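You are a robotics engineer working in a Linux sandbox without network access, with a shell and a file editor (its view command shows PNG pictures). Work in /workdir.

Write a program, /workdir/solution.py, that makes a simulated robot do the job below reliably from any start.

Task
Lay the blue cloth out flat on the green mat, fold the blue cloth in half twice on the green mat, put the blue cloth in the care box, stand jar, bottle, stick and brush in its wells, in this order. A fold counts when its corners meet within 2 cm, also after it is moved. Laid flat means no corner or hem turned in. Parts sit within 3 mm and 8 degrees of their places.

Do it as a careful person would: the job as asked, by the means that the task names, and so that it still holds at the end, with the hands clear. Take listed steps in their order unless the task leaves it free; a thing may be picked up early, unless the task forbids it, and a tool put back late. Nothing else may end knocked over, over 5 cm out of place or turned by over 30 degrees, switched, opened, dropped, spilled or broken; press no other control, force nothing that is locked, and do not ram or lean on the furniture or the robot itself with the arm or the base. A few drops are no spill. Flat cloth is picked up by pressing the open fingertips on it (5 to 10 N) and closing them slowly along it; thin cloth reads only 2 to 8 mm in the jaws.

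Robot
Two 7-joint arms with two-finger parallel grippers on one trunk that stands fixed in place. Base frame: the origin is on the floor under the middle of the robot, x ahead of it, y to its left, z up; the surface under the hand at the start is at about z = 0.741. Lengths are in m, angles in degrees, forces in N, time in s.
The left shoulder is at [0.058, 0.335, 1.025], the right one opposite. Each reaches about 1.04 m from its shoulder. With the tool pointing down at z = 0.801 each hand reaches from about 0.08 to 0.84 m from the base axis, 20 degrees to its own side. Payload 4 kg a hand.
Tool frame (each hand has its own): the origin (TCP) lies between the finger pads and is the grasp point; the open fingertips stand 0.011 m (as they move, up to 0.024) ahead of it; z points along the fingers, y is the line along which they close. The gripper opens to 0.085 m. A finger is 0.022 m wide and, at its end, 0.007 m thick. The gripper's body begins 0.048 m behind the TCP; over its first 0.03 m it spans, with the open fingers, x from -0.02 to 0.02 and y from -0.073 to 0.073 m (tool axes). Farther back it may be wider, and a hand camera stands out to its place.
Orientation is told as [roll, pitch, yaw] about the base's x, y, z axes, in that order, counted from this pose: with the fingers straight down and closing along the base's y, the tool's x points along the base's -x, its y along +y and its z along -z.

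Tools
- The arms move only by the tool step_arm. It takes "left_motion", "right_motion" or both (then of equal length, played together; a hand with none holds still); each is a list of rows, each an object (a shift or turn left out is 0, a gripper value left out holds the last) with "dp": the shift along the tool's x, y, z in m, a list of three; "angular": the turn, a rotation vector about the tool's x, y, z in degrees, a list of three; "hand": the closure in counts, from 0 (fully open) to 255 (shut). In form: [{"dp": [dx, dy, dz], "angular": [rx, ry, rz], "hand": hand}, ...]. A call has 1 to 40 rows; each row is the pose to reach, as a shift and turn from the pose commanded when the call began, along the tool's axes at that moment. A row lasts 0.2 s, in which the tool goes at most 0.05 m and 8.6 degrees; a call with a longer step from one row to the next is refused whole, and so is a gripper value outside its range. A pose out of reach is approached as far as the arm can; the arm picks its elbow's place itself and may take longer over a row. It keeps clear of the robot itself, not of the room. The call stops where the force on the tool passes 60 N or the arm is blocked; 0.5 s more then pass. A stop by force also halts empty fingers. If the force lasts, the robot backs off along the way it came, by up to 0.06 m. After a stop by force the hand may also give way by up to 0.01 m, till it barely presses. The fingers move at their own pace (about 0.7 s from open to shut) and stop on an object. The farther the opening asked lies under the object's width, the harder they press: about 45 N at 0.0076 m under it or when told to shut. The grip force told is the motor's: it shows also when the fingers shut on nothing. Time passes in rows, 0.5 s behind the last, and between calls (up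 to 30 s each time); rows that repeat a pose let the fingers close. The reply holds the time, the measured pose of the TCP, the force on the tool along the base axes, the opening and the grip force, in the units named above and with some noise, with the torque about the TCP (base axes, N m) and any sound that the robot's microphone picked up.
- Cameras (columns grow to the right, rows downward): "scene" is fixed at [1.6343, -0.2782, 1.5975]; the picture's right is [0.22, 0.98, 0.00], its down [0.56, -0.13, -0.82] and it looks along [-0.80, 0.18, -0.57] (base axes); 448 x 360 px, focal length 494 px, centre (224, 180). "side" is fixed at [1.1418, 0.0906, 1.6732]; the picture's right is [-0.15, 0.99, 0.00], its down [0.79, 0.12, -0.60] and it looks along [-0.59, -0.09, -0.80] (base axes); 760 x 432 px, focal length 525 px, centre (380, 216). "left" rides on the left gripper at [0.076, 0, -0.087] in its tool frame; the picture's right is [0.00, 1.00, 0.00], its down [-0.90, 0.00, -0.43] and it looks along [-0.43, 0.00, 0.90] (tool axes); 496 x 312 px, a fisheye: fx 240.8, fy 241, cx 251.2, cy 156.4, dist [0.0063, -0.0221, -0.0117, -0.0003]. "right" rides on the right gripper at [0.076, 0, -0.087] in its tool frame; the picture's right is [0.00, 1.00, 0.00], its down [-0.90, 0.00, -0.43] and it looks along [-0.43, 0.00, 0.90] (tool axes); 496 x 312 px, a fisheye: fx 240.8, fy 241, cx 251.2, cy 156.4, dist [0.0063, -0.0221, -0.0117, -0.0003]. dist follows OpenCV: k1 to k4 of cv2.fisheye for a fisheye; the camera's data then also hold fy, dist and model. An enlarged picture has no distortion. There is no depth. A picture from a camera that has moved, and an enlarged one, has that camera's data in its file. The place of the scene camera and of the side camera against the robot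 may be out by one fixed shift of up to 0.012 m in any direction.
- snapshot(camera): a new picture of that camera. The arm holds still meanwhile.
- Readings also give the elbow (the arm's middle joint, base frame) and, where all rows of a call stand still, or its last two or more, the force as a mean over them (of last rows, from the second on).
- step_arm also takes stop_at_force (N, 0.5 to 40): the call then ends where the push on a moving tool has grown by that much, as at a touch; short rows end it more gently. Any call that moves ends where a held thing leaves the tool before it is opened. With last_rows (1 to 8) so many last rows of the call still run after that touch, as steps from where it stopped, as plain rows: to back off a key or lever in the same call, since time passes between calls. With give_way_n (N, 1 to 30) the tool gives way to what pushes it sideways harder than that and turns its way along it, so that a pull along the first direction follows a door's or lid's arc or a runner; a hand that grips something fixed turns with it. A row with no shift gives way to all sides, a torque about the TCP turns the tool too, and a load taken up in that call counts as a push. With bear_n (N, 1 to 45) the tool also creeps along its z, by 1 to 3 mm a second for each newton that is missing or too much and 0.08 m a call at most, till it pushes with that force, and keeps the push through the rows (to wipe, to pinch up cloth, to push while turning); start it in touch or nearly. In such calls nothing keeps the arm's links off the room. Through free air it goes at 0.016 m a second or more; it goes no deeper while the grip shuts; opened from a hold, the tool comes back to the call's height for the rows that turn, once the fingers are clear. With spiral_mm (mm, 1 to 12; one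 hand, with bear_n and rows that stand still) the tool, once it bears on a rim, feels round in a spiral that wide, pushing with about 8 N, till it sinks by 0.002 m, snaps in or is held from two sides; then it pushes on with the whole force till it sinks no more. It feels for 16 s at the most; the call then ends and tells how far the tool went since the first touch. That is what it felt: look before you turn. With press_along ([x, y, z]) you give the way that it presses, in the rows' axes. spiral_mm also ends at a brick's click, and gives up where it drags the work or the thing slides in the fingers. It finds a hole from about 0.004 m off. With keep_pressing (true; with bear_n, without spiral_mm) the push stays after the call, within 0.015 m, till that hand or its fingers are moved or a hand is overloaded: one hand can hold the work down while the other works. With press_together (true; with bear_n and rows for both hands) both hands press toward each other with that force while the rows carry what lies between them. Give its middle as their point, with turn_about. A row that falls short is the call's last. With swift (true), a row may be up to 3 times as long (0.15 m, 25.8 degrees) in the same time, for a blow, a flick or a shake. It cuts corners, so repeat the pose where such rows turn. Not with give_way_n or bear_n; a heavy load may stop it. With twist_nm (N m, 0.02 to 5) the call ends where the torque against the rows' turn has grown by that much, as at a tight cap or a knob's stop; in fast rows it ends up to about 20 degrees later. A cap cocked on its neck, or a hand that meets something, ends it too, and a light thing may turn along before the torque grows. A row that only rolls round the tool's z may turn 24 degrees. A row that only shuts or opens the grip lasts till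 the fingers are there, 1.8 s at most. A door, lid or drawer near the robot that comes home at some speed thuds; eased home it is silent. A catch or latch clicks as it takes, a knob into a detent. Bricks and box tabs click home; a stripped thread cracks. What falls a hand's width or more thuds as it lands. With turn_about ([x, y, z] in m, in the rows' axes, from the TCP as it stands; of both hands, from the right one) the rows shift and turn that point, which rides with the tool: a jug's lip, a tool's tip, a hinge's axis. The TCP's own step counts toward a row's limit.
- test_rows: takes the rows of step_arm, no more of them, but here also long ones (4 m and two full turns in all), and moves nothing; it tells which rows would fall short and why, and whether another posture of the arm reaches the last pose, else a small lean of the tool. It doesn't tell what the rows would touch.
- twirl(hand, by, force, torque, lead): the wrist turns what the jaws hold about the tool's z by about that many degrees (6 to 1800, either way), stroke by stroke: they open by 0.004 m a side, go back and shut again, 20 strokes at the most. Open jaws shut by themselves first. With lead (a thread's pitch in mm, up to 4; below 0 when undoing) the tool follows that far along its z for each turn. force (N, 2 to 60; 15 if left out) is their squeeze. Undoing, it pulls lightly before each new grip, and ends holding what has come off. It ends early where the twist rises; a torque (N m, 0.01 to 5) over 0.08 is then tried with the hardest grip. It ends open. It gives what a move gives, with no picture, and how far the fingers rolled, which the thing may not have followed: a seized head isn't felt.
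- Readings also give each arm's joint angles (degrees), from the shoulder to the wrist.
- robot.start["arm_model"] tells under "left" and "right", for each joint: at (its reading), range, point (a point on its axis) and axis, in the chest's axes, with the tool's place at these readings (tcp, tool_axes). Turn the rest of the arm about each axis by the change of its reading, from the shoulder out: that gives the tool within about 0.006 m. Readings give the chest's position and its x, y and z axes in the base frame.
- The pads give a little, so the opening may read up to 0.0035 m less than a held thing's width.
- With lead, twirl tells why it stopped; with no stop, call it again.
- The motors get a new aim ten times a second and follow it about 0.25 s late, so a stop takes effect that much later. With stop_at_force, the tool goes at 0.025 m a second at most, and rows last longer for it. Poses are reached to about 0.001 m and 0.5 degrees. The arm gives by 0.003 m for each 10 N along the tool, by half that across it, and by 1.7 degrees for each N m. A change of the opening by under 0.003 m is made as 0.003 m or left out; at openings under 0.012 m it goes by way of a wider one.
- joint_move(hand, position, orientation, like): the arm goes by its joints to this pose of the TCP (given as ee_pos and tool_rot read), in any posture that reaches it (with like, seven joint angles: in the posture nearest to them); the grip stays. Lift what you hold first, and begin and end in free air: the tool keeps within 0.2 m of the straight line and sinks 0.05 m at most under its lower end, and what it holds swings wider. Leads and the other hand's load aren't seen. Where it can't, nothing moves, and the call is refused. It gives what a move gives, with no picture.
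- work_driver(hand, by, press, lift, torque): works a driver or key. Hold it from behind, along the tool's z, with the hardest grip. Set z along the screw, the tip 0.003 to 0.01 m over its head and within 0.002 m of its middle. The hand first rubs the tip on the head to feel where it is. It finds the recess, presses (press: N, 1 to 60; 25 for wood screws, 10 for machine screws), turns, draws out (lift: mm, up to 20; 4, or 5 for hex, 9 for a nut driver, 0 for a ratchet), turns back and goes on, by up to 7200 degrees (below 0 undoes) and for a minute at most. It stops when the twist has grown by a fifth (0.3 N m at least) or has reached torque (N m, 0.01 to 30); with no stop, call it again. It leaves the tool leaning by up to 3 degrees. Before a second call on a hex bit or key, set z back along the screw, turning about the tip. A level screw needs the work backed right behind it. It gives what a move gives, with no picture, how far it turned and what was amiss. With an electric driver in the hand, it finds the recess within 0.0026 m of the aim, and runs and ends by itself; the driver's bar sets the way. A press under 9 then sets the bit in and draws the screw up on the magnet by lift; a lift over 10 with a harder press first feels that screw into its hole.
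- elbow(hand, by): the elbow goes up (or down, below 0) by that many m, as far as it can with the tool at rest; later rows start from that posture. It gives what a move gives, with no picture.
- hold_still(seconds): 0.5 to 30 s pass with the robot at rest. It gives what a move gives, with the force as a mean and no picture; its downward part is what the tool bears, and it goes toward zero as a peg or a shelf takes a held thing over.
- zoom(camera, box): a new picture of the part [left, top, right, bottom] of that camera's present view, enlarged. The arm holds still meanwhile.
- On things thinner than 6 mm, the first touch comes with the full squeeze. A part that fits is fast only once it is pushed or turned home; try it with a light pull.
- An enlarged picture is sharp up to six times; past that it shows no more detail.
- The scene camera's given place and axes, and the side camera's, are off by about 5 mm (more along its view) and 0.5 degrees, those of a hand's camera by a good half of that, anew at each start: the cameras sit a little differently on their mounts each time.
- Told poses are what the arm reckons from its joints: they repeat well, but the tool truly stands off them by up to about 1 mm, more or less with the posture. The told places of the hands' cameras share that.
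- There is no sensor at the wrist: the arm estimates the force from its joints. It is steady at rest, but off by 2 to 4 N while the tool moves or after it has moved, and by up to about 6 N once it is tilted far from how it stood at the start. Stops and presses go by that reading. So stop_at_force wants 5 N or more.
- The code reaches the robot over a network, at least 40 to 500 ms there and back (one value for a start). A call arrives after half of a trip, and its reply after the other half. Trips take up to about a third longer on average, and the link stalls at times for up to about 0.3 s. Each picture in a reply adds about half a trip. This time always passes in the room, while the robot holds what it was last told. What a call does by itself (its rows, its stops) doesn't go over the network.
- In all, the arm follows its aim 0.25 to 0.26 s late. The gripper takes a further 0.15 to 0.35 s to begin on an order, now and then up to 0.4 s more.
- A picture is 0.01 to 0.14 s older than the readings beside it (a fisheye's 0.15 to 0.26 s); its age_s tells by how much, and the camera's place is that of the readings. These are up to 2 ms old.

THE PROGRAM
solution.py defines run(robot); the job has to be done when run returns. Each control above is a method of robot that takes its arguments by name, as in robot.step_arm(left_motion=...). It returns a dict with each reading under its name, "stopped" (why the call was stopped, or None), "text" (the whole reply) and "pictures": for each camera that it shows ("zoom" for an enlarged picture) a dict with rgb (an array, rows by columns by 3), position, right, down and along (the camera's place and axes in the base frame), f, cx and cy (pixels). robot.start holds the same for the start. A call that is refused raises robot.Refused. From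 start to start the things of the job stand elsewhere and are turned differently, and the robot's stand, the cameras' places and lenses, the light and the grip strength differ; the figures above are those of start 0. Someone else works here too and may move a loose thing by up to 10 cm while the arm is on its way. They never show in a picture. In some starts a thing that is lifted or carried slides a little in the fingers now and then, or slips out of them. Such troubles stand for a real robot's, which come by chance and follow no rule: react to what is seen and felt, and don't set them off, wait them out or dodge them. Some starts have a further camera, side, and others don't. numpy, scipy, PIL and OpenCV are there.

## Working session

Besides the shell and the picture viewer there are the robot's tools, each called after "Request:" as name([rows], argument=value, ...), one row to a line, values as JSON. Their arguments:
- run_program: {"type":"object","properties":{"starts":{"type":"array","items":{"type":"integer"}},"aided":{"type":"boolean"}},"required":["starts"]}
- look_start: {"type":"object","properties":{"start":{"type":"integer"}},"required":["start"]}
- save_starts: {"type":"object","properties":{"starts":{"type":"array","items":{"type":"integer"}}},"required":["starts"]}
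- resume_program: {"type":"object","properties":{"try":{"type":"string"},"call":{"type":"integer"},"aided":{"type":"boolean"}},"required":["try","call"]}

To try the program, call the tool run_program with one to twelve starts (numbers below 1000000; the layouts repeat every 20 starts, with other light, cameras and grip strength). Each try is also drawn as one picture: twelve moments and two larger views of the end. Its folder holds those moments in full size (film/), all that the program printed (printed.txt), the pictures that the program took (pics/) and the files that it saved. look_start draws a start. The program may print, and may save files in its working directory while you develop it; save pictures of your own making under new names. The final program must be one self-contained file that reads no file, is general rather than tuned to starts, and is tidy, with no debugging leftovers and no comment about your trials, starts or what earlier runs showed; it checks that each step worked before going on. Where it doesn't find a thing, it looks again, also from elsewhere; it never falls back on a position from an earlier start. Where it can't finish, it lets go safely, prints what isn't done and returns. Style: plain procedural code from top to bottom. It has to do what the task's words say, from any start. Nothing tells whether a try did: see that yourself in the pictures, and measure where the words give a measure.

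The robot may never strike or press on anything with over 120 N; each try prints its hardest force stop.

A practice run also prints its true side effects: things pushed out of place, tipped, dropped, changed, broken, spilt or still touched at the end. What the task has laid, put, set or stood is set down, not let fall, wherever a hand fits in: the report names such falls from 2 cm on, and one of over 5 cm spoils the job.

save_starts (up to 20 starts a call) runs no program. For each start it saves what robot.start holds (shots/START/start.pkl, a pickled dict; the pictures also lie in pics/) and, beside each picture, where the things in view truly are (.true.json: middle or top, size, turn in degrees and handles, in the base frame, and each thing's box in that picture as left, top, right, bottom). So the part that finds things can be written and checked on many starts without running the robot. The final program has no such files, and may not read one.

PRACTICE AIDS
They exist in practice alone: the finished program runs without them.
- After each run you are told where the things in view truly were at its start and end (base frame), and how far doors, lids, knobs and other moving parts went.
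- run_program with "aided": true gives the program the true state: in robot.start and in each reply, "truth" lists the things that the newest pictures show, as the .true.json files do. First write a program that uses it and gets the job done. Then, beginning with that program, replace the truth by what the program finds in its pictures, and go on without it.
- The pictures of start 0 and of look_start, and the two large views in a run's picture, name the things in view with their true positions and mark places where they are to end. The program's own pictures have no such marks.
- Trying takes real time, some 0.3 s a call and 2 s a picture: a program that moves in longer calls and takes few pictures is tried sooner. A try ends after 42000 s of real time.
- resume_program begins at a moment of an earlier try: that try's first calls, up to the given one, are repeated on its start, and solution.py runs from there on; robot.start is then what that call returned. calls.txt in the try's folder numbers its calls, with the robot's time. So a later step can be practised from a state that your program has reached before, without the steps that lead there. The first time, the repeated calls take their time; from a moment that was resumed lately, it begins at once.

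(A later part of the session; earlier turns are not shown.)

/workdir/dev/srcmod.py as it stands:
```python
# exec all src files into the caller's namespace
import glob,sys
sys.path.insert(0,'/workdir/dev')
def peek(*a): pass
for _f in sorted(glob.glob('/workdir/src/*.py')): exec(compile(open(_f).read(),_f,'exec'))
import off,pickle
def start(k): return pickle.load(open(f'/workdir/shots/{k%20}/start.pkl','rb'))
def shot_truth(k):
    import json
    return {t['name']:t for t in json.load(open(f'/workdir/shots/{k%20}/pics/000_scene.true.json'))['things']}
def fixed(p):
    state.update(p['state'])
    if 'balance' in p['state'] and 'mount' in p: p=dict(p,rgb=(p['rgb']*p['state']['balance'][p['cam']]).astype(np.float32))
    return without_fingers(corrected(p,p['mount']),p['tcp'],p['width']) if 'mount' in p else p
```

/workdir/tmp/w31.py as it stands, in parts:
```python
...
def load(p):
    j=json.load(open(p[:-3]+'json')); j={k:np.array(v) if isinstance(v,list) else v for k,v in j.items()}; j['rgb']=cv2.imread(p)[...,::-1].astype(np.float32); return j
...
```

Request:
run_program(starts=[160,161,162,163,164,165,166,167,168,169,170,171], aided=true)

```text
start 160: the program ran to its end; ended at 400 s after 222 calls; force stops 0; side effects: none; picture: runs/051_start160/film.png
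truly, at the start (base frame, m): blue cloth middle [0.78, 0.292, 0.759], its own corners [[0.661, 0.288, 0.741], [0.763, 0.268, 0.741], [0.91, 0.366, 0.741], [0.758, 0.218, 0.741]], 27% lying open; green mat top [0.61, 0.0, 0.741], turned -90.0 degrees; care box top [0.615, -0.345, 0.746], turned -90.0 degrees; polish jar middle [0.505, 0.228, 0.764], turned 25.0 degrees; dip bottle middle [0.521, 0.35, 0.777], turned 100.0 degrees; rouge stick middle [0.405, 0.465, 0.769], turned -119.0 degrees; dusting brush middle [0.518, 0.285, 0.777], turned -69.0 degrees; walnut care box middle [0.58, -0.345, 0.755], turned -90.0 degrees
truly, at the end (base frame, m): blue cloth middle [0.78, 0.292, 0.759], its own corners [[0.661, 0.288, 0.741], [0.763, 0.268, 0.741], [0.91, 0.366, 0.741], [0.758, 0.218, 0.741]], 27% lying open; green mat top [0.61, 0.0, 0.741], turned -90.0 degrees; care box top [0.613, -0.319, 0.746], turned -90.0 degrees; polish jar middle [0.473, -0.249, 0.773], turned 16.0 degrees; dip bottle middle [0.475, -0.307, 0.787], turned 102.0 degrees; rouge stick middle [0.474, -0.356, 0.779], turned -117.0 degrees; dusting brush middle [0.474, -0.402, 0.787], turned -77.0 degrees; walnut care box middle [0.578, -0.319, 0.755], turned -90.0 degrees
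  ! 53.1 set_down/bring stopped in row 12 (left hand): the held thing left the tool; the comma 
  ! 246.1 put_in_well/bring stopped in row 16 (right hand): the held thing left the tool; the comm 
  ! 335.1 put_in_well/bring stopped in row 18 (right hand): the held thing left the tool; the comm 
done ['jar', 'bottle', 'stick', 'brush']

start 161: the program ran to its end; ended at 377 s after 187 calls; force stops 0; side effects: none; picture: runs/051_start161/film.png
truly, at the start (base frame, m): blue cloth middle [0.753, 0.34, 0.758], its own corners [[0.637, 0.357, 0.741], [0.737, 0.341, 0.741], [0.877, 0.406, 0.741], [0.726, 0.272, 0.741]], 26% lying open; green mat top [0.61, 0.05, 0.741], turned -90.0 degrees; care box top [0.615, -0.295, 0.746], turned -90.0 degrees; polish jar middle [0.519, 0.359, 0.763], turned 53.0 degrees; dip bottle middle [0.66, 0.492, 0.777], turned -113.0 degrees; rouge stick middle [0.456, 0.497, 0.769], turned 116.0 degrees; dusting brush middle [0.512, 0.42, 0.777], turned 12.0 degrees; walnut care box middle [0.58, -0.295, 0.755], turned -90.0 degrees
truly, at the end (base frame, m): blue cloth middle [0.753, 0.34, 0.758], its own corners [[0.637, 0.357, 0.741], [0.737, 0.341, 0.741], [0.877, 0.406, 0.741], [0.726, 0.272, 0.741]], 26% lying open; green mat top [0.61, 0.05, 0.741], turned -90.0 degrees; care box top [0.616, -0.296, 0.746], turned -90.0 degrees; polish jar middle [0.478, -0.224, 0.773], turned 52.0 degrees; dip bottle middle [0.478, -0.283, 0.787], turned -116.0 degrees; rouge stick middle [0.478, -0.333, 0.779], turned 118.0 degrees; dusting brush middle [0.478, -0.379, 0.787], turned 14.0 degrees; walnut care box middle [0.581, -0.296, 0.755], turned -90.0 degrees
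done ['jar', 'bottle', 'stick', 'brush']

start 162: the program ran to its end; ended at 280 s after 157 calls; force stops 0; side effects: none; picture: runs/051_start162/film.png
truly, at the start (base frame, m): blue cloth middle [0.689, 0.198, 0.759], its own corners [[0.575, 0.231, 0.741], [0.663, 0.201, 0.74], [0.843, 0.229, 0.741], [0.653, 0.122, 0.741]], 28% lying open; green mat top [0.56, -0.1, 0.741], turned -90.0 degrees; care box top [0.565, -0.445, 0.746], turned -90.0 degrees; polish jar middle [0.515, 0.188, 0.763], turned 91.0 degrees; dip bottle middle [0.401, 0.339, 0.777], turned 24.0 degrees; rouge stick middle [0.5, 0.245, 0.769], turned 130.0 degrees; dusting brush middle [0.446, 0.227, 0.777], turned -143.0 degrees; walnut care box middle [0.53, -0.445, 0.755], turned -90.0 degrees
truly, at the end (base frame, m): blue cloth middle [0.689, 0.198, 0.759], its own corners [[0.575, 0.231, 0.741], [0.663, 0.201, 0.74], [0.843, 0.229, 0.741], [0.653, 0.122, 0.741]], 28% lying open; green mat top [0.56, -0.1, 0.741], turned -90.0 degrees; care box top [0.566, -0.445, 0.746], turned -90.0 degrees; polish jar middle [0.426, -0.374, 0.773], turned 91.0 degrees; dip bottle middle [0.427, -0.433, 0.787], turned 24.0 degrees; rouge stick middle [0.426, -0.482, 0.779], turned 136.0 degrees; dusting brush middle [0.426, -0.528, 0.787], turned -143.0 degrees; walnut care box middle [0.53, -0.445, 0.755], turned -90.0 degrees
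done ['jar', 'bottle', 'stick', 'brush']

start 163: the program ran to its end; ended at 352 s after 188 calls; force stops 0; side effects: none; picture: runs/051_start163/film.png
truly, at the start (base frame, m): blue cloth middle [0.662, 0.196, 0.76], its own corners [[0.535, 0.237, 0.743], [0.641, 0.211, 0.741], [0.783, 0.225, 0.741], [0.626, 0.105, 0.742]], 28% lying open; green mat top [0.56, -0.05, 0.741], turned -90.0 degrees; care box top [0.565, -0.395, 0.746], turned -90.0 degrees; polish jar middle [0.419, 0.383, 0.763], turned 174.0 degrees; dip bottle middle [0.533, 0.378, 0.777], turned 17.0 degrees; rouge stick middle [0.445, 0.229, 0.769], turned 25.0 degrees; dusting brush middle [0.377, 0.237, 0.777], turned -53.0 degrees; walnut care box middle [0.53, -0.395, 0.755], turned -90.0 degrees
truly, at the end (base frame, m): blue cloth middle [0.662, 0.196, 0.76], its own corners [[0.535, 0.237, 0.743], [0.641, 0.211, 0.741], [0.783, 0.225, 0.741], [0.626, 0.105, 0.742]], 28% lying open; green mat top [0.56, -0.05, 0.741], turned -90.0 degrees; care box top [0.561, -0.369, 0.746], turned -91.0 degrees; polish jar middle [0.422, -0.296, 0.773], turned 170.0 degrees; dip bottle middle [0.423, -0.354, 0.787], turned 15.0 degrees; rouge stick middle [0.421, -0.405, 0.779], turned 25.0 degrees; dusting brush middle [0.42, -0.449, 0.787], turned -45.0 degrees; walnut care box middle [0.526, -0.369, 0.755], turned -91.0 degrees
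done ['jar', 'bottle', 'stick', 'brush']

start 164: the program ran to its end; ended at 301 s after 159 calls; force stops 0; side effects: none; picture: runs/051_start164/film.png
truly, at the start (base frame, m): blue cloth middle [0.75, 0.194, 0.758], its own corners [[0.632, 0.23, 0.741], [0.715, 0.162, 0.741], [0.896, 0.226, 0.741], [0.72, 0.146, 0.741]], 27% lying open; green mat top [0.61, -0.1, 0.741], turned -90.0 degrees; care box top [0.615, -0.445, 0.746], turned -90.0 degrees; polish jar middle [0.516, 0.341, 0.763], turned 37.0 degrees; dip bottle middle [0.445, 0.187, 0.777], turned -8.0 degrees; rouge stick middle [0.426, 0.27, 0.769], turned -152.0 degrees; dusting brush middle [0.559, 0.205, 0.777], turned 16.0 degrees; walnut care box middle [0.58, -0.445, 0.755], turned -90.0 degrees
truly, at the end (base frame, m): blue cloth middle [0.75, 0.194, 0.758], its own corners [[0.632, 0.23, 0.741], [0.715, 0.162, 0.741], [0.896, 0.226, 0.741], [0.72, 0.146, 0.741]], 27% lying open; green mat top [0.61, -0.1, 0.741], turned -90.0 degrees; care box top [0.611, -0.446, 0.746], turned -91.0 degrees; polish jar middle [0.474, -0.374, 0.773], turned 36.0 degrees; dip bottle middle [0.473, -0.432, 0.787], turned -9.0 degrees; rouge stick middle [0.473, -0.481, 0.779], turned -152.0 degrees; dusting brush middle [0.471, -0.527, 0.787], turned 15.0 degrees; walnut care box middle [0.576, -0.446, 0.755], turned -91.0 degrees
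done ['jar', 'bottle', 'stick', 'brush']

start 165: the program ran to its end; ended at 400 s after 182 calls; force stops 0; side effects: none; picture: runs/051_start165/film.png
truly, at the start (base frame, m): blue cloth middle [0.675, 0.167, 0.761], its own corners [[0.562, 0.206, 0.741], [0.654, 0.179, 0.74], [0.805, 0.167, 0.741], [0.639, 0.085, 0.742]], 28% lying open; green mat top [0.51, -0.1, 0.741], turned -90.0 degrees; care box top [0.515, -0.445, 0.746], turned -90.0 degrees; polish jar middle [0.404, 0.166, 0.763], turned -88.0 degrees; dip bottle middle [0.346, 0.23, 0.777], turned 8.0 degrees; rouge stick middle [0.535, 0.307, 0.769], turned 68.0 degrees; dusting brush middle [0.335, 0.286, 0.777], turned -109.0 degrees; walnut care box middle [0.48, -0.445, 0.755], turned -90.0 degrees
truly, at the end (base frame, m): blue cloth middle [0.675, 0.167, 0.761], its own corners [[0.562, 0.206, 0.741], [0.654, 0.179, 0.74], [0.805, 0.167, 0.741], [0.639, 0.085, 0.742]], 28% lying open; green mat top [0.51, -0.1, 0.741], turned -90.0 degrees; care box top [0.515, -0.445, 0.746], turned -90.0 degrees; polish jar middle [0.377, -0.374, 0.773], turned -88.0 degrees; dip bottle middle [0.376, -0.432, 0.787], turned 10.0 degrees; rouge stick middle [0.375, -0.482, 0.779], turned 68.0 degrees; dusting brush middle [0.376, -0.528, 0.787], turned -104.0 degrees; walnut care box middle [0.48, -0.445, 0.755], turned -90.0 degrees
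done ['jar', 'bottle', 'stick', 'brush']

start 166: the program ran to its end; ended at 341 s after 195 calls; force stops 0; side effects: none; picture: runs/051_start166/film.png
truly, at the start (base frame, m): blue cloth middle [0.674, 0.183, 0.755], its own corners [[0.549, 0.17, 0.743], [0.65, 0.178, 0.741], [0.818, 0.254, 0.741], [0.642, 0.12, 0.741]], 27% lying open; green mat top [0.56, -0.1, 0.741], turned -90.0 degrees; care box top [0.565, -0.445, 0.746], turned -90.0 degrees; polish jar middle [0.378, 0.197, 0.763], turned -167.0 degrees; dip bottle middle [0.388, 0.259, 0.777], turned -66.0 degrees; rouge stick middle [0.548, 0.151, 0.769], turned 75.0 degrees; dusting brush middle [0.593, 0.341, 0.777], turned 109.0 degrees; walnut care box middle [0.53, -0.445, 0.755], turned -90.0 degrees
truly, at the end (base frame, m): blue cloth middle [0.674, 0.182, 0.755], its own corners [[0.55, 0.165, 0.743], [0.65, 0.178, 0.741], [0.818, 0.254, 0.741], [0.642, 0.12, 0.741]], 28% lying open; green mat top [0.56, -0.1, 0.741], turned -90.0 degrees; care box top [0.564, -0.419, 0.746], turned -90.0 degrees; polish jar middle [0.425, -0.347, 0.773], turned -159.0 degrees; dip bottle middle [0.425, -0.407, 0.787], turned -64.0 degrees; rouge stick middle [0.425, -0.455, 0.779], turned 81.0 degrees; dusting brush middle [0.425, -0.5, 0.787], turned 109.0 degrees; walnut care box middle [0.529, -0.419, 0.755], turned -90.0 degrees
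  ! 204.1 set_down/bring stopped in row 10 (right hand): the held thing left the tool; the comm 
done ['jar', 'bottle', 'stick', 'brush']

start 167: the program ran to its end; ended at 432 s after 226 calls; force stops 0; side effects: none; picture: runs/051_start167/film.png
truly, at the start (base frame, m): blue cloth middle [0.707, 0.236, 0.76], its own corners [[0.593, 0.257, 0.741], [0.676, 0.227, 0.74], [0.841, 0.278, 0.741], [0.679, 0.177, 0.741]], 24% lying open; green mat top [0.61, -0.05, 0.741], turned -90.0 degrees; care box top [0.615, -0.395, 0.746], turned -90.0 degrees; polish jar middle [0.455, 0.283, 0.763], turned -108.0 degrees; dip bottle middle [0.606, 0.359, 0.777], turned -47.0 degrees; rouge stick middle [0.668, 0.375, 0.769], turned -21.0 degrees; dusting brush middle [0.575, 0.298, 0.777], turned 87.0 degrees; walnut care box middle [0.58, -0.395, 0.755], turned -90.0 degrees
truly, at the end (base frame, m): blue cloth middle [0.705, 0.231, 0.759], its own corners [[0.579, 0.229, 0.741], [0.677, 0.226, 0.74], [0.841, 0.278, 0.741], [0.679, 0.177, 0.741]], 26% lying open; green mat top [0.61, -0.05, 0.741], turned -90.0 degrees; care box top [0.562, -0.396, 0.746], turned -89.0 degrees; polish jar middle [0.422, -0.326, 0.773], turned -108.0 degrees; dip bottle middle [0.647, -0.346, 0.761], turned -179.0 degrees; rouge stick middle [0.668, 0.375, 0.769], turned -21.0 degrees; dusting brush middle [0.575, 0.298, 0.777], turned 87.0 degrees; walnut care box middle [0.527, -0.396, 0.755], turned -89.0 degrees
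the bottle could not be stood in its well
done ['jar']

start 168: the program ran to its end; ended at 270 s after 149 calls; force stops 0; side effects: none; picture: runs/051_start168/film.png
truly, at the start (base frame, m): blue cloth middle [0.659, 0.123, 0.759], its own corners [[0.548, 0.148, 0.741], [0.644, 0.109, 0.741], [0.791, 0.177, 0.741], [0.623, 0.043, 0.742]], 29% lying open; green mat top [0.51, -0.15, 0.741], turned -90.0 degrees; care box top [0.515, -0.495, 0.746], turned -90.0 degrees; polish jar middle [0.332, 0.242, 0.763], turned 135.0 degrees; dip bottle middle [0.407, 0.249, 0.777], turned -65.0 degrees; rouge stick middle [0.376, 0.109, 0.769], turned 44.0 degrees; dusting brush middle [0.351, 0.154, 0.777], turned -10.0 degrees; walnut care box middle [0.48, -0.495, 0.755], turned -90.0 degrees
truly, at the end (base frame, m): blue cloth middle [0.659, 0.123, 0.759], its own corners [[0.548, 0.148, 0.741], [0.644, 0.109, 0.741], [0.791, 0.177, 0.741], [0.623, 0.043, 0.742]], 29% lying open; green mat top [0.51, -0.15, 0.741], turned -90.0 degrees; care box top [0.516, -0.495, 0.746], turned -90.0 degrees; polish jar middle [0.376, -0.424, 0.773], turned 135.0 degrees; dip bottle middle [0.377, -0.483, 0.787], turned -63.0 degrees; rouge stick middle [0.377, -0.533, 0.779], turned 46.0 degrees; dusting brush middle [0.377, -0.578, 0.787], turned -9.0 degrees; walnut care box middle [0.481, -0.495, 0.755], turned -90.0 degrees
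done ['jar', 'bottle', 'stick', 'brush']

start 169: the program ran to its end; ended at 338 s after 187 calls; force stops 0; side effects: none; picture: runs/051_start169/film.png
truly, at the start (base frame, m): blue cloth middle [0.734, 0.141, 0.758], its own corners [[0.625, 0.186, 0.741], [0.713, 0.167, 0.74], [0.871, 0.123, 0.741], [0.707, 0.061, 0.743]], 24% lying open; green mat top [0.61, -0.15, 0.741], turned -90.0 degrees; care box top [0.615, -0.495, 0.746], turned -90.0 degrees; polish jar middle [0.52, 0.123, 0.763], turned -129.0 degrees; dip bottle middle [0.481, 0.258, 0.777], turned 50.0 degrees; rouge stick middle [0.434, 0.146, 0.769], turned 85.0 degrees; dusting brush middle [0.629, 0.244, 0.777], turned 178.0 degrees
truly, at the end (base frame, m): blue cloth middle [0.734, 0.141, 0.758], its own corners [[0.625, 0.186, 0.741], [0.713, 0.167, 0.74], [0.871, 0.123, 0.741], [0.707, 0.061, 0.743]], 24% lying open; green mat top [0.61, -0.15, 0.741], turned -90.0 degrees; care box top [0.613, -0.47, 0.746], turned -90.0 degrees; polish jar middle [0.474, -0.398, 0.773], turned -132.0 degrees; dip bottle middle [0.561, -0.547, 0.761], turned -81.0 degrees; rouge stick middle [0.434, 0.146, 0.769], turned 85.0 degrees; dusting brush middle [0.629, 0.244, 0.777], turned 178.0 degrees; walnut care box middle [0.577, -0.47, 0.755], turned -90.0 degrees
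the bottle could not be stood in its well
done ['jar']

start 170: the program ran to its end; ended at 340 s after 173 calls; force stops 0; side effects: none; picture: runs/051_start170/film.png
truly, at the start (base frame, m): blue cloth middle [0.833, 0.166, 0.76], its own corners [[0.727, 0.224, 0.741], [0.809, 0.17, 0.741], [0.972, 0.124, 0.741], [0.776, 0.123, 0.741]], 28% lying open; green mat top [0.71, -0.1, 0.741], turned -90.0 degrees; care box top [0.715, -0.445, 0.746], turned -90.0 degrees; polish jar middle [0.667, 0.326, 0.763], turned 136.0 degrees; dip bottle middle [0.539, 0.364, 0.777], turned -157.0 degrees; rouge stick middle [0.6, 0.279, 0.769], turned -126.0 degrees; dusting brush middle [0.598, 0.156, 0.777], turned 33.0 degrees; walnut care box middle [0.68, -0.445, 0.755], turned -90.0 degrees
truly, at the end (base frame, m): blue cloth middle [0.833, 0.166, 0.76], its own corners [[0.727, 0.224, 0.741], [0.809, 0.17, 0.741], [0.972, 0.124, 0.741], [0.776, 0.123, 0.741]], 28% lying open; green mat top [0.71, -0.1, 0.741], turned -90.0 degrees; care box top [0.713, -0.45, 0.746], turned -91.0 degrees; polish jar middle [0.576, -0.376, 0.773], turned 135.0 degrees; dip bottle middle [0.575, -0.435, 0.787], turned -157.0 degrees; rouge stick middle [0.572, -0.486, 0.779], turned -126.0 degrees; dusting brush middle [0.573, -0.529, 0.787], turned 31.0 degrees; walnut care box middle [0.678, -0.449, 0.755], turned -91.0 degrees
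done ['jar', 'bottle', 'stick', 'brush']

start 171: the program ran to its end; ended at 378 s after 205 calls; force stops 0; side effects: none; picture: runs/051_start171/film.png
truly, at the start (base frame, m): blue cloth middle [0.699, 0.183, 0.76], its own corners [[0.586, 0.22, 0.741], [0.677, 0.184, 0.741], [0.845, 0.201, 0.741], [0.656, 0.139, 0.743]], 25% lying open; green mat top [0.56, -0.05, 0.741], turned -90.0 degrees; care box top [0.565, -0.395, 0.746], turned -90.0 degrees; polish jar middle [0.408, 0.33, 0.763], turned 129.0 degrees; dip bottle middle [0.427, 0.212, 0.777], turned 164.0 degrees; rouge stick middle [0.569, 0.233, 0.769], turned -92.0 degrees; dusting brush middle [0.404, 0.267, 0.777], turned 176.0 degrees; walnut care box middle [0.53, -0.395, 0.755], turned -90.0 degrees
truly, at the end (base frame, m): blue cloth middle [0.699, 0.183, 0.76], its own corners [[0.586, 0.22, 0.741], [0.677, 0.184, 0.741], [0.845, 0.201, 0.741], [0.656, 0.14, 0.743]], 25% lying open; green mat top [0.56, -0.05, 0.741], turned -90.0 degrees; care box top [0.566, -0.395, 0.746], turned -90.0 degrees; polish jar middle [0.425, -0.322, 0.773], turned 130.0 degrees; dip bottle middle [0.425, -0.382, 0.787], turned 114.0 degrees; rouge stick middle [0.426, -0.433, 0.779], turned -93.0 degrees; dusting brush middle [0.425, -0.477, 0.787], turned 169.0 degrees; walnut care box middle [0.53, -0.395, 0.755], turned -90.0 degrees
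done ['jar', 'bottle', 'stick', 'brush']
```

```bash
cd /workdir && for s in 167 169; do echo == $s; grep -v "fits\|refined" runs/051_start$s/notes.txt | cut -c1-170 | awk '$1>70' | head -34; done; echo; grep -h "in well" runs/051_*/notes.txt | awk '{printf "%s %.2f; ",$4,$5}' | fold -w 200
```

```text
== 167
75.2 well 0.02 [0.0003, -0.0002]
78.6 aim jar [-0.0002, -0.0001] ([0, 1], 0.793, 0) [0.2, 1.5]
83.6 down [0.0003, -0.0002, 0.0005] [0.7, -1.5, 1.7]
87.4 in well jar 0.9660928 [-0.0025, -0.001] ([1, 1], 0.75, 0)
96.7 take left bottle 0.0296 0.0001 ([2, 1], 0.74, 0)
115.2 take right bottle 0.0296 0.0002 ([2, 0], 0.741, 1)
119.9 FORCED bottle 0.021
133.1 in well bottle 0.0031608234 [-0.0017, 0.0025] ([221, 43], 0.741, 90)
153.3 take right bottle 0.0376 0.0015 ([-5, 15], 0.74, 90)
173.8 take right bottle 0.0372 0.0017 ([-5, 13], 0.74, 90)
193.8 take right bottle 0.0367 0.0019 ([-3, 13], 0.741, 90)
214.2 take right bottle 0.0367 0.0016 ([-3, 14], 0.74, 90)
234.3 take right bottle 0.0367 0.0026 ([-3, 14], 0.74, 90)
254.6 take right bottle 0.0364 0.0016 ([-4, 14], 0.74, 90)
276.1 take right bottle 0.0364 0.0014 ([-4, 14], 0.74, 90)
296.2 take right bottle 0.0364 0.0016 ([-4, 15], 0.74, 90)
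317.5 take right bottle 0.0364 0.0021 ([-3, 13], 0.74, 90)
340.5 take right bottle 0.0364 0.001 ([-3, 14], 0.74, 90)
362.3 take right bottle 0.0364 0.0013 ([-2, 15], 0.74, 90)
384.2 take right bottle 0.0364 0.0024 ([-3, 15], 0.74, 90)
405.8 take right bottle 0.0364 0.001 ([-3, 14], 0.74, 90)
427.6 take right bottle 0.0364 0.0018 ([-3, 14], 0.74, 90)
== 169
73.6 aim jar [0.0002, -0.0004] ([1, 2], 0.791, 0) [1.3, 1.5]
78.8 down [0.0, 0.0002, 0.0015] [1.7, 0.5, -0.8]
83.5 in well jar 0.9685063 [0.0007, 0.0007] ([1, 2], 0.75, 0)
83.5 PUSH bottle
105.1 take left bottle 0.0296 0.0001 ([1, 1], 0.74, 0)
127.0 take right bottle 0.0296 0.0007 ([0, 0], 0.741, 0)
132.6 FORCED bottle 0.021
148.4 in well bottle 0.0014989563 [-0.0011, 0.0025] ([85, -65], 0.74, 90)

jar 0.97; bottle 0.95; stick 0.00; stick 0.97; brush 0.04; brush 0.94; jar 0.97; bottle 0.95; stick 0.97; brush 0.93; jar 0.97; bottle 0.96; stick 0.97; brush 0.94; jar 0.97; bottle 0.96; stick 0.96; 
brush 0.93; jar 0.97; bottle 0.96; stick 0.97; brush 0.94; jar 0.97; bottle 0.96; stick 0.97; brush 0.93; jar 0.97; bottle 0.00; bottle 0.96; stick 0.96; brush 0.89; jar 0.96; bottle 0.96; stick 0.96;
 brush 0.89; jar 0.97; bottle 0.96; stick 0.97; brush 0.94; jar 0.97; bottle 0.96; stick 0.97; brush 0.95; jar 0.97; bottle 0.00; bottle 0.96; stick 0.96; brush 0.92; jar 0.97; bottle 0.96; stick 0.96
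; brush 0.92; jar 0.96; bottle 0.96; stick 0.97; brush 0.94; jar 0.96; bottle 0.96; stick 0.97; brush 0.95; jar 0.97; bottle 0.00; jar 0.96; bottle 0.95; stick 0.97; brush 0.94; jar 0.96; bottle 0.96;
 stick 0.97; brush 0.94; jar 0.97; bottle 0.00; jar 0.97; bottle 0.96; stick 0.97; brush 0.95; jar 0.97; bottle 0.95; stick 0.97; brush 0.94; jar 0.97; bottle 0.00; bottle 0.95; stick 0.96; brush 0.91
; jar 0.97; bottle 0.95; stick 0.96; brush 0.92; 
```

```bash
cd /workdir && for s in 167 169 163 171; do awk '$2>112 && $2<150' runs/051_start$s/steps.txt | cut -c1-130 | sed 's/L\[[^]]*\] [0-9.]*//' | head -16; echo; done; grep fits runs/051_start169/notes.txt | cut -c1-200 | tail -12; cat tmp/w12.py; python3 - <<'EOF'
import pickle
for s in (167,169):
    L=pickle.load(open(f'/workdir/runs/051_start{s}/log.pkl','rb')); print(s,[(i,l[0][-12:],l[1]['time']) for i,l in enumerate(L) if 120<l[1]['time']<200])
EOF
```

```text
69 113.3 step_arm stand_in_well/take  R[0.49, -0.0703, 0.7945] 0.0479 e-0.204 j[-32, 20, -28, 27, 
70 115.2 step_arm take/set_grip  R[0.4908, -0.0704, 0.7945] 0.0296 e-0.2047 j[-32, 20, -28, 27, 43
71 116.3 step_arm put_in_well/set_grip  R[0.4908, -0.0704, 0.7945] 0.0405 e-0.2047 j[-32, 20, -28,
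72 118.6 step_arm stand_in_well/put_in_well  R[0.4895, -0.0702, 0.7946] 0.0405 e-0.2762 j[-32, 20,
73 119.9 step_arm put_in_well/set_grip  R[0.4896, -0.0702, 0.7948] 0.0296 e-0.2762 j[-32, 20, -28,
74 121.1 step_arm raise_elbows/set_grip  R[0.4896, -0.0702, 0.7947] 0.0405 e-0.2762 j[-32, 20, -28
75 122.6 step_arm put_in_well/raise_elbows  R[0.49, -0.0702, 0.8156] 0.0405 e-0.2812 j[-32, 20, -2
76 123.8 step_arm raise_elbows/set_grip  R[0.4904, -0.0696, 0.8218] 0.0189 e-0.282 j[-32, 20, -28,
77 125.7 elbow raise_elbows/raise_elbows  R[0.4906, -0.0696, 0.8218] 0.0189 e-0.2082 j[-32, 20, -2
78 129.2 step_arm put_in_well/bring  R[0.5386, -0.393, 0.8518] 0.0189 e-0.3839 j[-32, 20, -28, -11
79 130.4 step_arm release/set_grip  R[0.5386, -0.393, 0.8519] 0.0396 e-0.3839 j[-32, 20, -28, -11,
80 131.8 step_arm stand_in_well/release  R[0.539, -0.3927, 0.9171] 0.0396 e-0.3801 j[-32, 20, -28,
81 133.1 step_arm stand_in_well/in_well  R[0.4757, -0.3826, 0.8792] 0.0597 e-0.372 j[-32, 20, -28,
83 136.0 step_arm stand_in_well/reach_over  R[0.5389, -0.3923, 0.8831] 0.0476 e-0.295 j[-32, 20, -
85 138.1 step_arm reach_over/look_round  R[0.5051, -0.3763, 1.0591] 0.0852 e-0.308 j[-32, 20, -28,
87 141.6 step_arm stand_in_well/reach_over  R[0.6928, -0.3381, 0.8728] 0.0544 e-0.224 j[-32, 20, -

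55 112.5 step_arm pass_on/set_down  R[0.4807, -0.5308, 1.0241] 0.0 e-0.4001 j[38, 65, -32, -24, 22,
56 114.1 step_arm release/set_grip  R[0.4808, -0.5308, 1.0241] 0.0 e-0.4001 j[38, 65, -32, -24, 22,
57 115.9 step_arm stand_in_well/release  R[0.4807, -0.5308, 1.0241] 0.0 e-0.4001 j[38, 62, -35, -
58 119.6 step_arm stand_in_well/reach_over  R[0.4909, -0.1709, 0.8694] 0.048 e-0.269 j[-41, 23, -42
60 122.1 step_arm stand_in_well/take  R[0.4898, -0.1704, 0.8479] 0.048 e-0.2639 j[-41, 23, -42, 18
61 125.1 step_arm stand_in_well/take  R[0.4895, -0.1704, 0.795] 0.048 e-0.2502 j[-41, 23, -42, 19,
62 127.0 step_arm take/set_grip  R[0.4898, -0.17, 0.7958] 0.0296 e-0.2508 j[-41, 23, -42, 19, 39, 
63 128.4 step_arm put_in_well/set_grip  R[0.4898, -0.17, 0.7958] 0.0404 e-0.2508 j[-41, 23, -42, 1
64 130.9 step_arm stand_in_well/put_in_well  R[0.4892, -0.1701, 0.7955] 0.0404 e-0.3221 j[-41, 23, 
65 132.6 step_arm put_in_well/set_grip  R[0.4894, -0.17, 0.7959] 0.0296 e-0.3221 j[-41, 23, -42, 3
66 134.0 step_arm raise_elbows/set_grip  R[0.4893, -0.17, 0.7959] 0.0404 e-0.3221 j[-41, 23, -42, 
67 135.8 step_arm put_in_well/raise_elbows  R[0.4902, -0.1707, 0.817] 0.0404 e-0.328 j[-41, 23, -4
68 137.5 step_arm raise_elbows/set_grip  R[0.4904, -0.1702, 0.8212] 0.0192 e-0.328 j[-41, 23, -42, 2
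69 139.7 elbow raise_elbows/raise_elbows  R[0.4905, -0.1702, 0.8212] 0.0192 e-0.255 j[-41, 23, -42, 
70 143.6 step_arm put_in_well/bring  R[0.5403, -0.4927, 0.8524] 0.0188 e-0.4221 j[-41, 23, -42, -20
71 145.0 step_arm release/set_grip  R[0.5403, -0.4926, 0.8526] 0.04 e-0.4221 j[-41, 23, -42, -20, 

65 113.5 step_arm stand_in_well/reach_over  R[0.4894, -0.0703, 0.8687] 0.0479 e-0.23 j[-15, 18, -4,
67 115.3 step_arm stand_in_well/take  R[0.4889, -0.0715, 0.8462] 0.0479 e-0.227 j[-15, 18, -4, 24, 39
68 118.1 step_arm stand_in_well/take  R[0.4891, -0.071, 0.7938] 0.0479 e-0.211 j[-15, 18, -4, 25, 44,
69 119.3 step_arm take/set_grip  R[0.489, -0.071, 0.7945] 0.0297 e-0.211 j[-15, 18, -4, 25, 43, -9] N
70 120.4 step_arm put_in_well/set_grip  R[0.489, -0.0709, 0.7945] 0.0403 e-0.211 j[-15, 18, -4, 25, 4
71 122.7 step_arm stand_in_well/put_in_well  R[0.4893, -0.0709, 0.7944] 0.0403 e-0.2792 j[-15, 18, -4
72 124.1 step_arm put_in_well/set_grip  R[0.4895, -0.071, 0.7946] 0.0297 e-0.2792 j[-15, 18, -4, 11, 
73 125.3 step_arm raise_elbows/set_grip  R[0.4894, -0.071, 0.7945] 0.0403 e-0.2792 j[-15, 18, -4, 11,
74 127.0 step_arm put_in_well/raise_elbows  R[0.4892, -0.071, 0.8152] 0.0403 e-0.2838 j[-15, 18, -4, 
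75 128.4 step_arm raise_elbows/set_grip  R[0.49, -0.0705, 0.8213] 0.0196 e-0.285 j[-15, 18, -4, 10, 4
76 130.3 elbow raise_elbows/raise_elbows  R[0.4902, -0.0702, 0.8214] 0.0192 e-0.2191 j[-15, 18, -4, 2
77 133.7 step_arm put_in_well/bring  R[0.49, -0.3933, 0.8505] 0.0189 e-0.394 j[-15, 18, -4, -16, 32
78 134.9 step_arm release/set_grip  R[0.4902, -0.3934, 0.8505] 0.0399 e-0.394 j[-15, 18, -4, -16, 32,
79 136.4 step_arm stand_in_well/release  R[0.4902, -0.3933, 0.9154] 0.0399 e-0.388 j[-15, 18, -4, -1
80 137.8 step_arm stand_in_well/in_well  R[0.4256, -0.3822, 0.8785] 0.0598 e-0.3832 j[-15, 18, -4, -
82 140.8 step_arm stand_in_well/reach_over  R[0.4898, -0.3939, 0.8828] 0.0479 e-0.2739 j[-15, 18, 

64 112.2 step_arm stand_in_well/reach_over  R[0.4901, -0.0686, 0.8722] 0.0484 e-0.2081 j[-29, 20, 
66 113.9 step_arm stand_in_well/take  R[0.4873, -0.0701, 0.8494] 0.0484 e-0.2039 j[-29, 20, -23, 3
67 116.9 step_arm stand_in_well/take  R[0.4871, -0.0701, 0.7976] 0.0484 e-0.189 j[-29, 20, -23, 31
68 118.6 step_arm take/set_grip  R[0.4872, -0.0699, 0.7979] 0.0296 e-0.189 j[-29, 20, -23, 31, 42,
69 119.9 step_arm put_in_well/set_grip  R[0.4872, -0.0699, 0.7979] 0.0404 e-0.189 j[-29, 20, -23, 
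70 122.2 step_arm stand_in_well/put_in_well  R[0.4872, -0.0697, 0.7972] 0.0404 e-0.2561 j[-29, 20,
71 123.4 step_arm put_in_well/set_grip  R[0.4873, -0.0699, 0.7981] 0.0296 e-0.2561 j[-29, 20, -23,
72 124.6 step_arm raise_elbows/set_grip  R[0.4873, -0.0697, 0.7971] 0.0404 e-0.2561 j[-29, 20, -23
73 126.3 step_arm put_in_well/raise_elbows  R[0.487, -0.0695, 0.8187] 0.0404 e-0.2621 j[-29, 20, -
74 127.5 step_arm raise_elbows/set_grip  R[0.4875, -0.069, 0.8223] 0.0188 e-0.262 j[-29, 20, -23, 1
75 129.3 elbow raise_elbows/raise_elbows  R[0.4874, -0.0689, 0.8223] 0.0188 e-0.1961 j[-29, 20, -23,
76 133.0 step_arm put_in_well/bring  R[0.4901, -0.3919, 0.8565] 0.0188 e-0.362 j[-29, 20, -23, -7,
77 134.4 step_arm release/set_grip  R[0.4902, -0.3917, 0.8565] 0.0404 e-0.362 j[-29, 20, -23, -7, 
78 135.9 step_arm stand_in_well/release  R[0.4899, -0.3918, 0.9222] 0.0404 e-0.3591 j[-29, 20, -23
79 137.3 step_arm stand_in_well/in_well  R[0.4254, -0.381, 0.882] 0.0604 e-0.358 j[-29, 20, -23, -
81 140.3 step_arm stand_in_well/reach_over  R[0.4907, -0.3933, 0.8857] 0.0484 e-0.2599 j[-28, 20, -2

257.5 fits ('bottle', 0.53, 190, ([-5, -1], 0.74, 90)) ('brush', 0.34, 280, ([111, 778], 0.74, 0))
260.3 fits ('bottle', 0.52, 190, ([-4, -1], 0.74, 90)) ('brush', 0.31, 340, ([168, 786], 0.74, 0))
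270.3 fits ('bottle', 0.53, 190, ([-5, -1], 0.74, 90)) ('brush', 0.31, 320, ([171, 774], 0.74, 0))
273.3 fits ('bottle', 0.51, 190, ([-4, -1], 0.74, 90)) ('brush', 0.31, 280, ([113, 779], 0.74, 0))
284.3 fits ('bottle', 0.53, 190, ([-5, -1], 0.74, 90)) ('brush', 0.33, 280, ([111, 778], 0.74, 0))
287.1 fits ('bottle', 0.5, 190, ([-5, -1], 0.74, 90))
297.4 fits ('bottle', 0.53, 190, ([-4, 0], 0.74, 90)) ('brush', 0.34, 280, ([110, 779], 0.74, 0))
300.2 fits ('bottle', 0.51, 190, ([-4, -1], 0.74, 90)) ('brush', 0.3, None, ([78, 799], 0.74, 0))
310.5 fits ('bottle', 0.53, 190, ([-5, -1], 0.74, 90)) ('brush', 0.33, 280, ([111, 779], 0.74, 0))
313.5 fits ('bottle', 0.51, 190, ([-5, -1], 0.74, 90)) ('brush', 0.31, 280, ([113, 779], 0.74, 0))
324.1 fits ('bottle', 0.53, 190, ([-5, -1], 0.74, 90)) ('brush', 0.33, 280, ([110, 778], 0.74, 0))
326.9 fits ('bottle', 0.51, 190, ([-5, -1], 0.74, 90)) ('brush', 0.3, 340, ([168, 786], 0.74, 0))
# RUN:START:i,j,k ... plan views (nth look_at_cloth) with true corners and the next hem grip
import sys,re; sys.path.insert(0,'/workdir/dev')
from srcmod import *
ims=[];lab=[]; W=int(sys.argv[1]); cols=int(sys.argv[2]); half=0.22
for a in sys.argv[3:]:
    n,s,idx=a.split(':'); d=f'/workdir/runs/{int(n):03d}_start{s}'
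    L=[x for x in off.load(d) if 'look_at_cloth' in x[0] and x[1].get('model')!='fisheye' and x[1]['cam'] in HANDS]
    N=[l for l in open(d+'/notes.txt') if ' hem ' in l]
    for i in map(int,idx.split(',')):
        tag,p,T=L[i]; p=fixed(p); c=np.array(T['blue cloth']['centre'][:2]) if 'blue cloth' in T else state['cloth']
        im=np.clip(plan(p,grid(c,half,2*half/W)),0,255); g=im.mean(-1); h=(g-cv2.GaussianBlur(g,(0,0),6))*blue(im); im=np.clip(im+2*h[...,None],0,255).astype(np.uint8).copy()
        U=lambda P:(int((P[1]-c[1]+half)/(2*half/W)),int((P[0]-c[0]+half)/(2*half/W)))
        for k,P in enumerate(T.get('blue cloth',{}).get('own_corners',[])): cv2.putText(im,str(k),U(P),0,0.45,(255,0,0),1); cv2.circle(im,U(P),2,(255,0,0),-1)
        for l in N:
            if 0<=float(l.split()[0])-p['time']<0.8:
                for m in re.findall(r'\[(.*?)\]',l)[:2]: cv2.circle(im,U(eval(m)),5,(255,255,0),2)
        ims.append(im); lab.append(f"{s}/{i} t{p['time']:.0f}")
off.grid(ims,cols,labels=lab)
167 [(18, 'well/in_well', 133.1), (19, 'l/reach_over', 136.0), (20, 'r/look_round', 138.1), (21, 'l/reach_over', 141.6), (22, 'l/reach_over', 160.4), (23, 'l/reach_over', 163.7), (24, 'l/reach_over', 180.7), (25, 'l/reach_over', 183.9)]
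169 [(17, 'well/in_well', 148.4), (18, 'l/reach_over', 152.2), (19, 'l/reach_over', 155.3), (20, 'l/reach_over', 165.7), (21, 'l/reach_over', 168.5), (22, 'l/reach_over', 178.7), (23, 'l/reach_over', 181.6), (24, 'l/reach_over', 191.7), (25, 'l/reach_over', 194.4)]
```

```bash
cd /workdir && python3 - <<'EOF'
import glob,re,json
M=[(.61,0),(.61,.05),(.56,-.1),(.56,-.05),(.61,-.1),(.51,-.1),(.56,-.1),(.61,-.05),(.51,-.15),(.61,-.15),(.71,-.1),(.56,-.05),(.61,0),(.61,0),(.66,-.1),(.51,0),(.51,-.05),(.51,0),(.56,-.1),(.66,0)]
for d in sorted(glob.glob('runs/04[0-9]_*')+glob.glob('runs/051*')):
    try: S=open(d+'/steps.txt').read().splitlines()
    except: continue
    k=int(d.split('start')[1]); m=M[k%20]
    for i,l in enumerate(S):
        if 'held thing left' in l and ('bring' in l or 'seat' in l or 'upright' in l):
            P=lambda l,h:json.loads(re.search(h+r'(\[[^\]]*\])',l).group(1))
            h='L' if 'left hand' in l else 'R'; p=P(l,h)
            nxt=next((x for x in S[i+1:] if 'take/set_grip' in x),None); q=None
            if nxt: q=min((P(nxt,'L'),P(nxt,'R')),key=lambda p:p[2])
            f=lambda p:None if p is None else (round(p[0]-m[0]-0.005,3),round(p[1]-m[1]+0.345,3),round(p[2]-.741,3))
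            print(d[5:],l.split()[1],l.split()[3],f(p),'->',f(q))
EOF
```

```text
043_start47 361.9 set_down/bring (-0.138, 0.457, 0.072) -> (-0.145, 0.518, 0.052)
043_start53 424.1 set_down/bring (0.05, 0.641, 0.075) -> (0.062, 0.675, 0.054)
044_start47 461.4 set_down/bring (-0.097, 0.446, 0.075) -> (-0.114, 0.511, 0.026)
044_start49 441.6 set_down/bring (-0.108, 0.254, 0.075) -> (-0.089, 0.209, 0.027)
048_start121 348.7 set_down/bring (-0.145, 0.617, 0.076) -> (-0.148, 0.667, 0.028)
048_start124 410.6 put_in_well/bring (-0.108, 0.252, 0.099) -> (-0.119, 0.301, 0.052)
048_start124 454.8 put_in_well/bring (-0.11, 0.247, 0.099) -> (-0.114, 0.301, 0.052)
048_start124 564.6 set_down/bring (-0.157, 0.516, 0.074) -> (-0.179, 0.572, 0.027)
048_start138 559.9 put_in_well/bring (-0.046, 0.435, 0.099) -> (-0.041, 0.52, 0.053)
051_start160 53.1 set_down/bring (-0.125, 0.325, 0.076) -> (-0.128, 0.328, 0.052)
```

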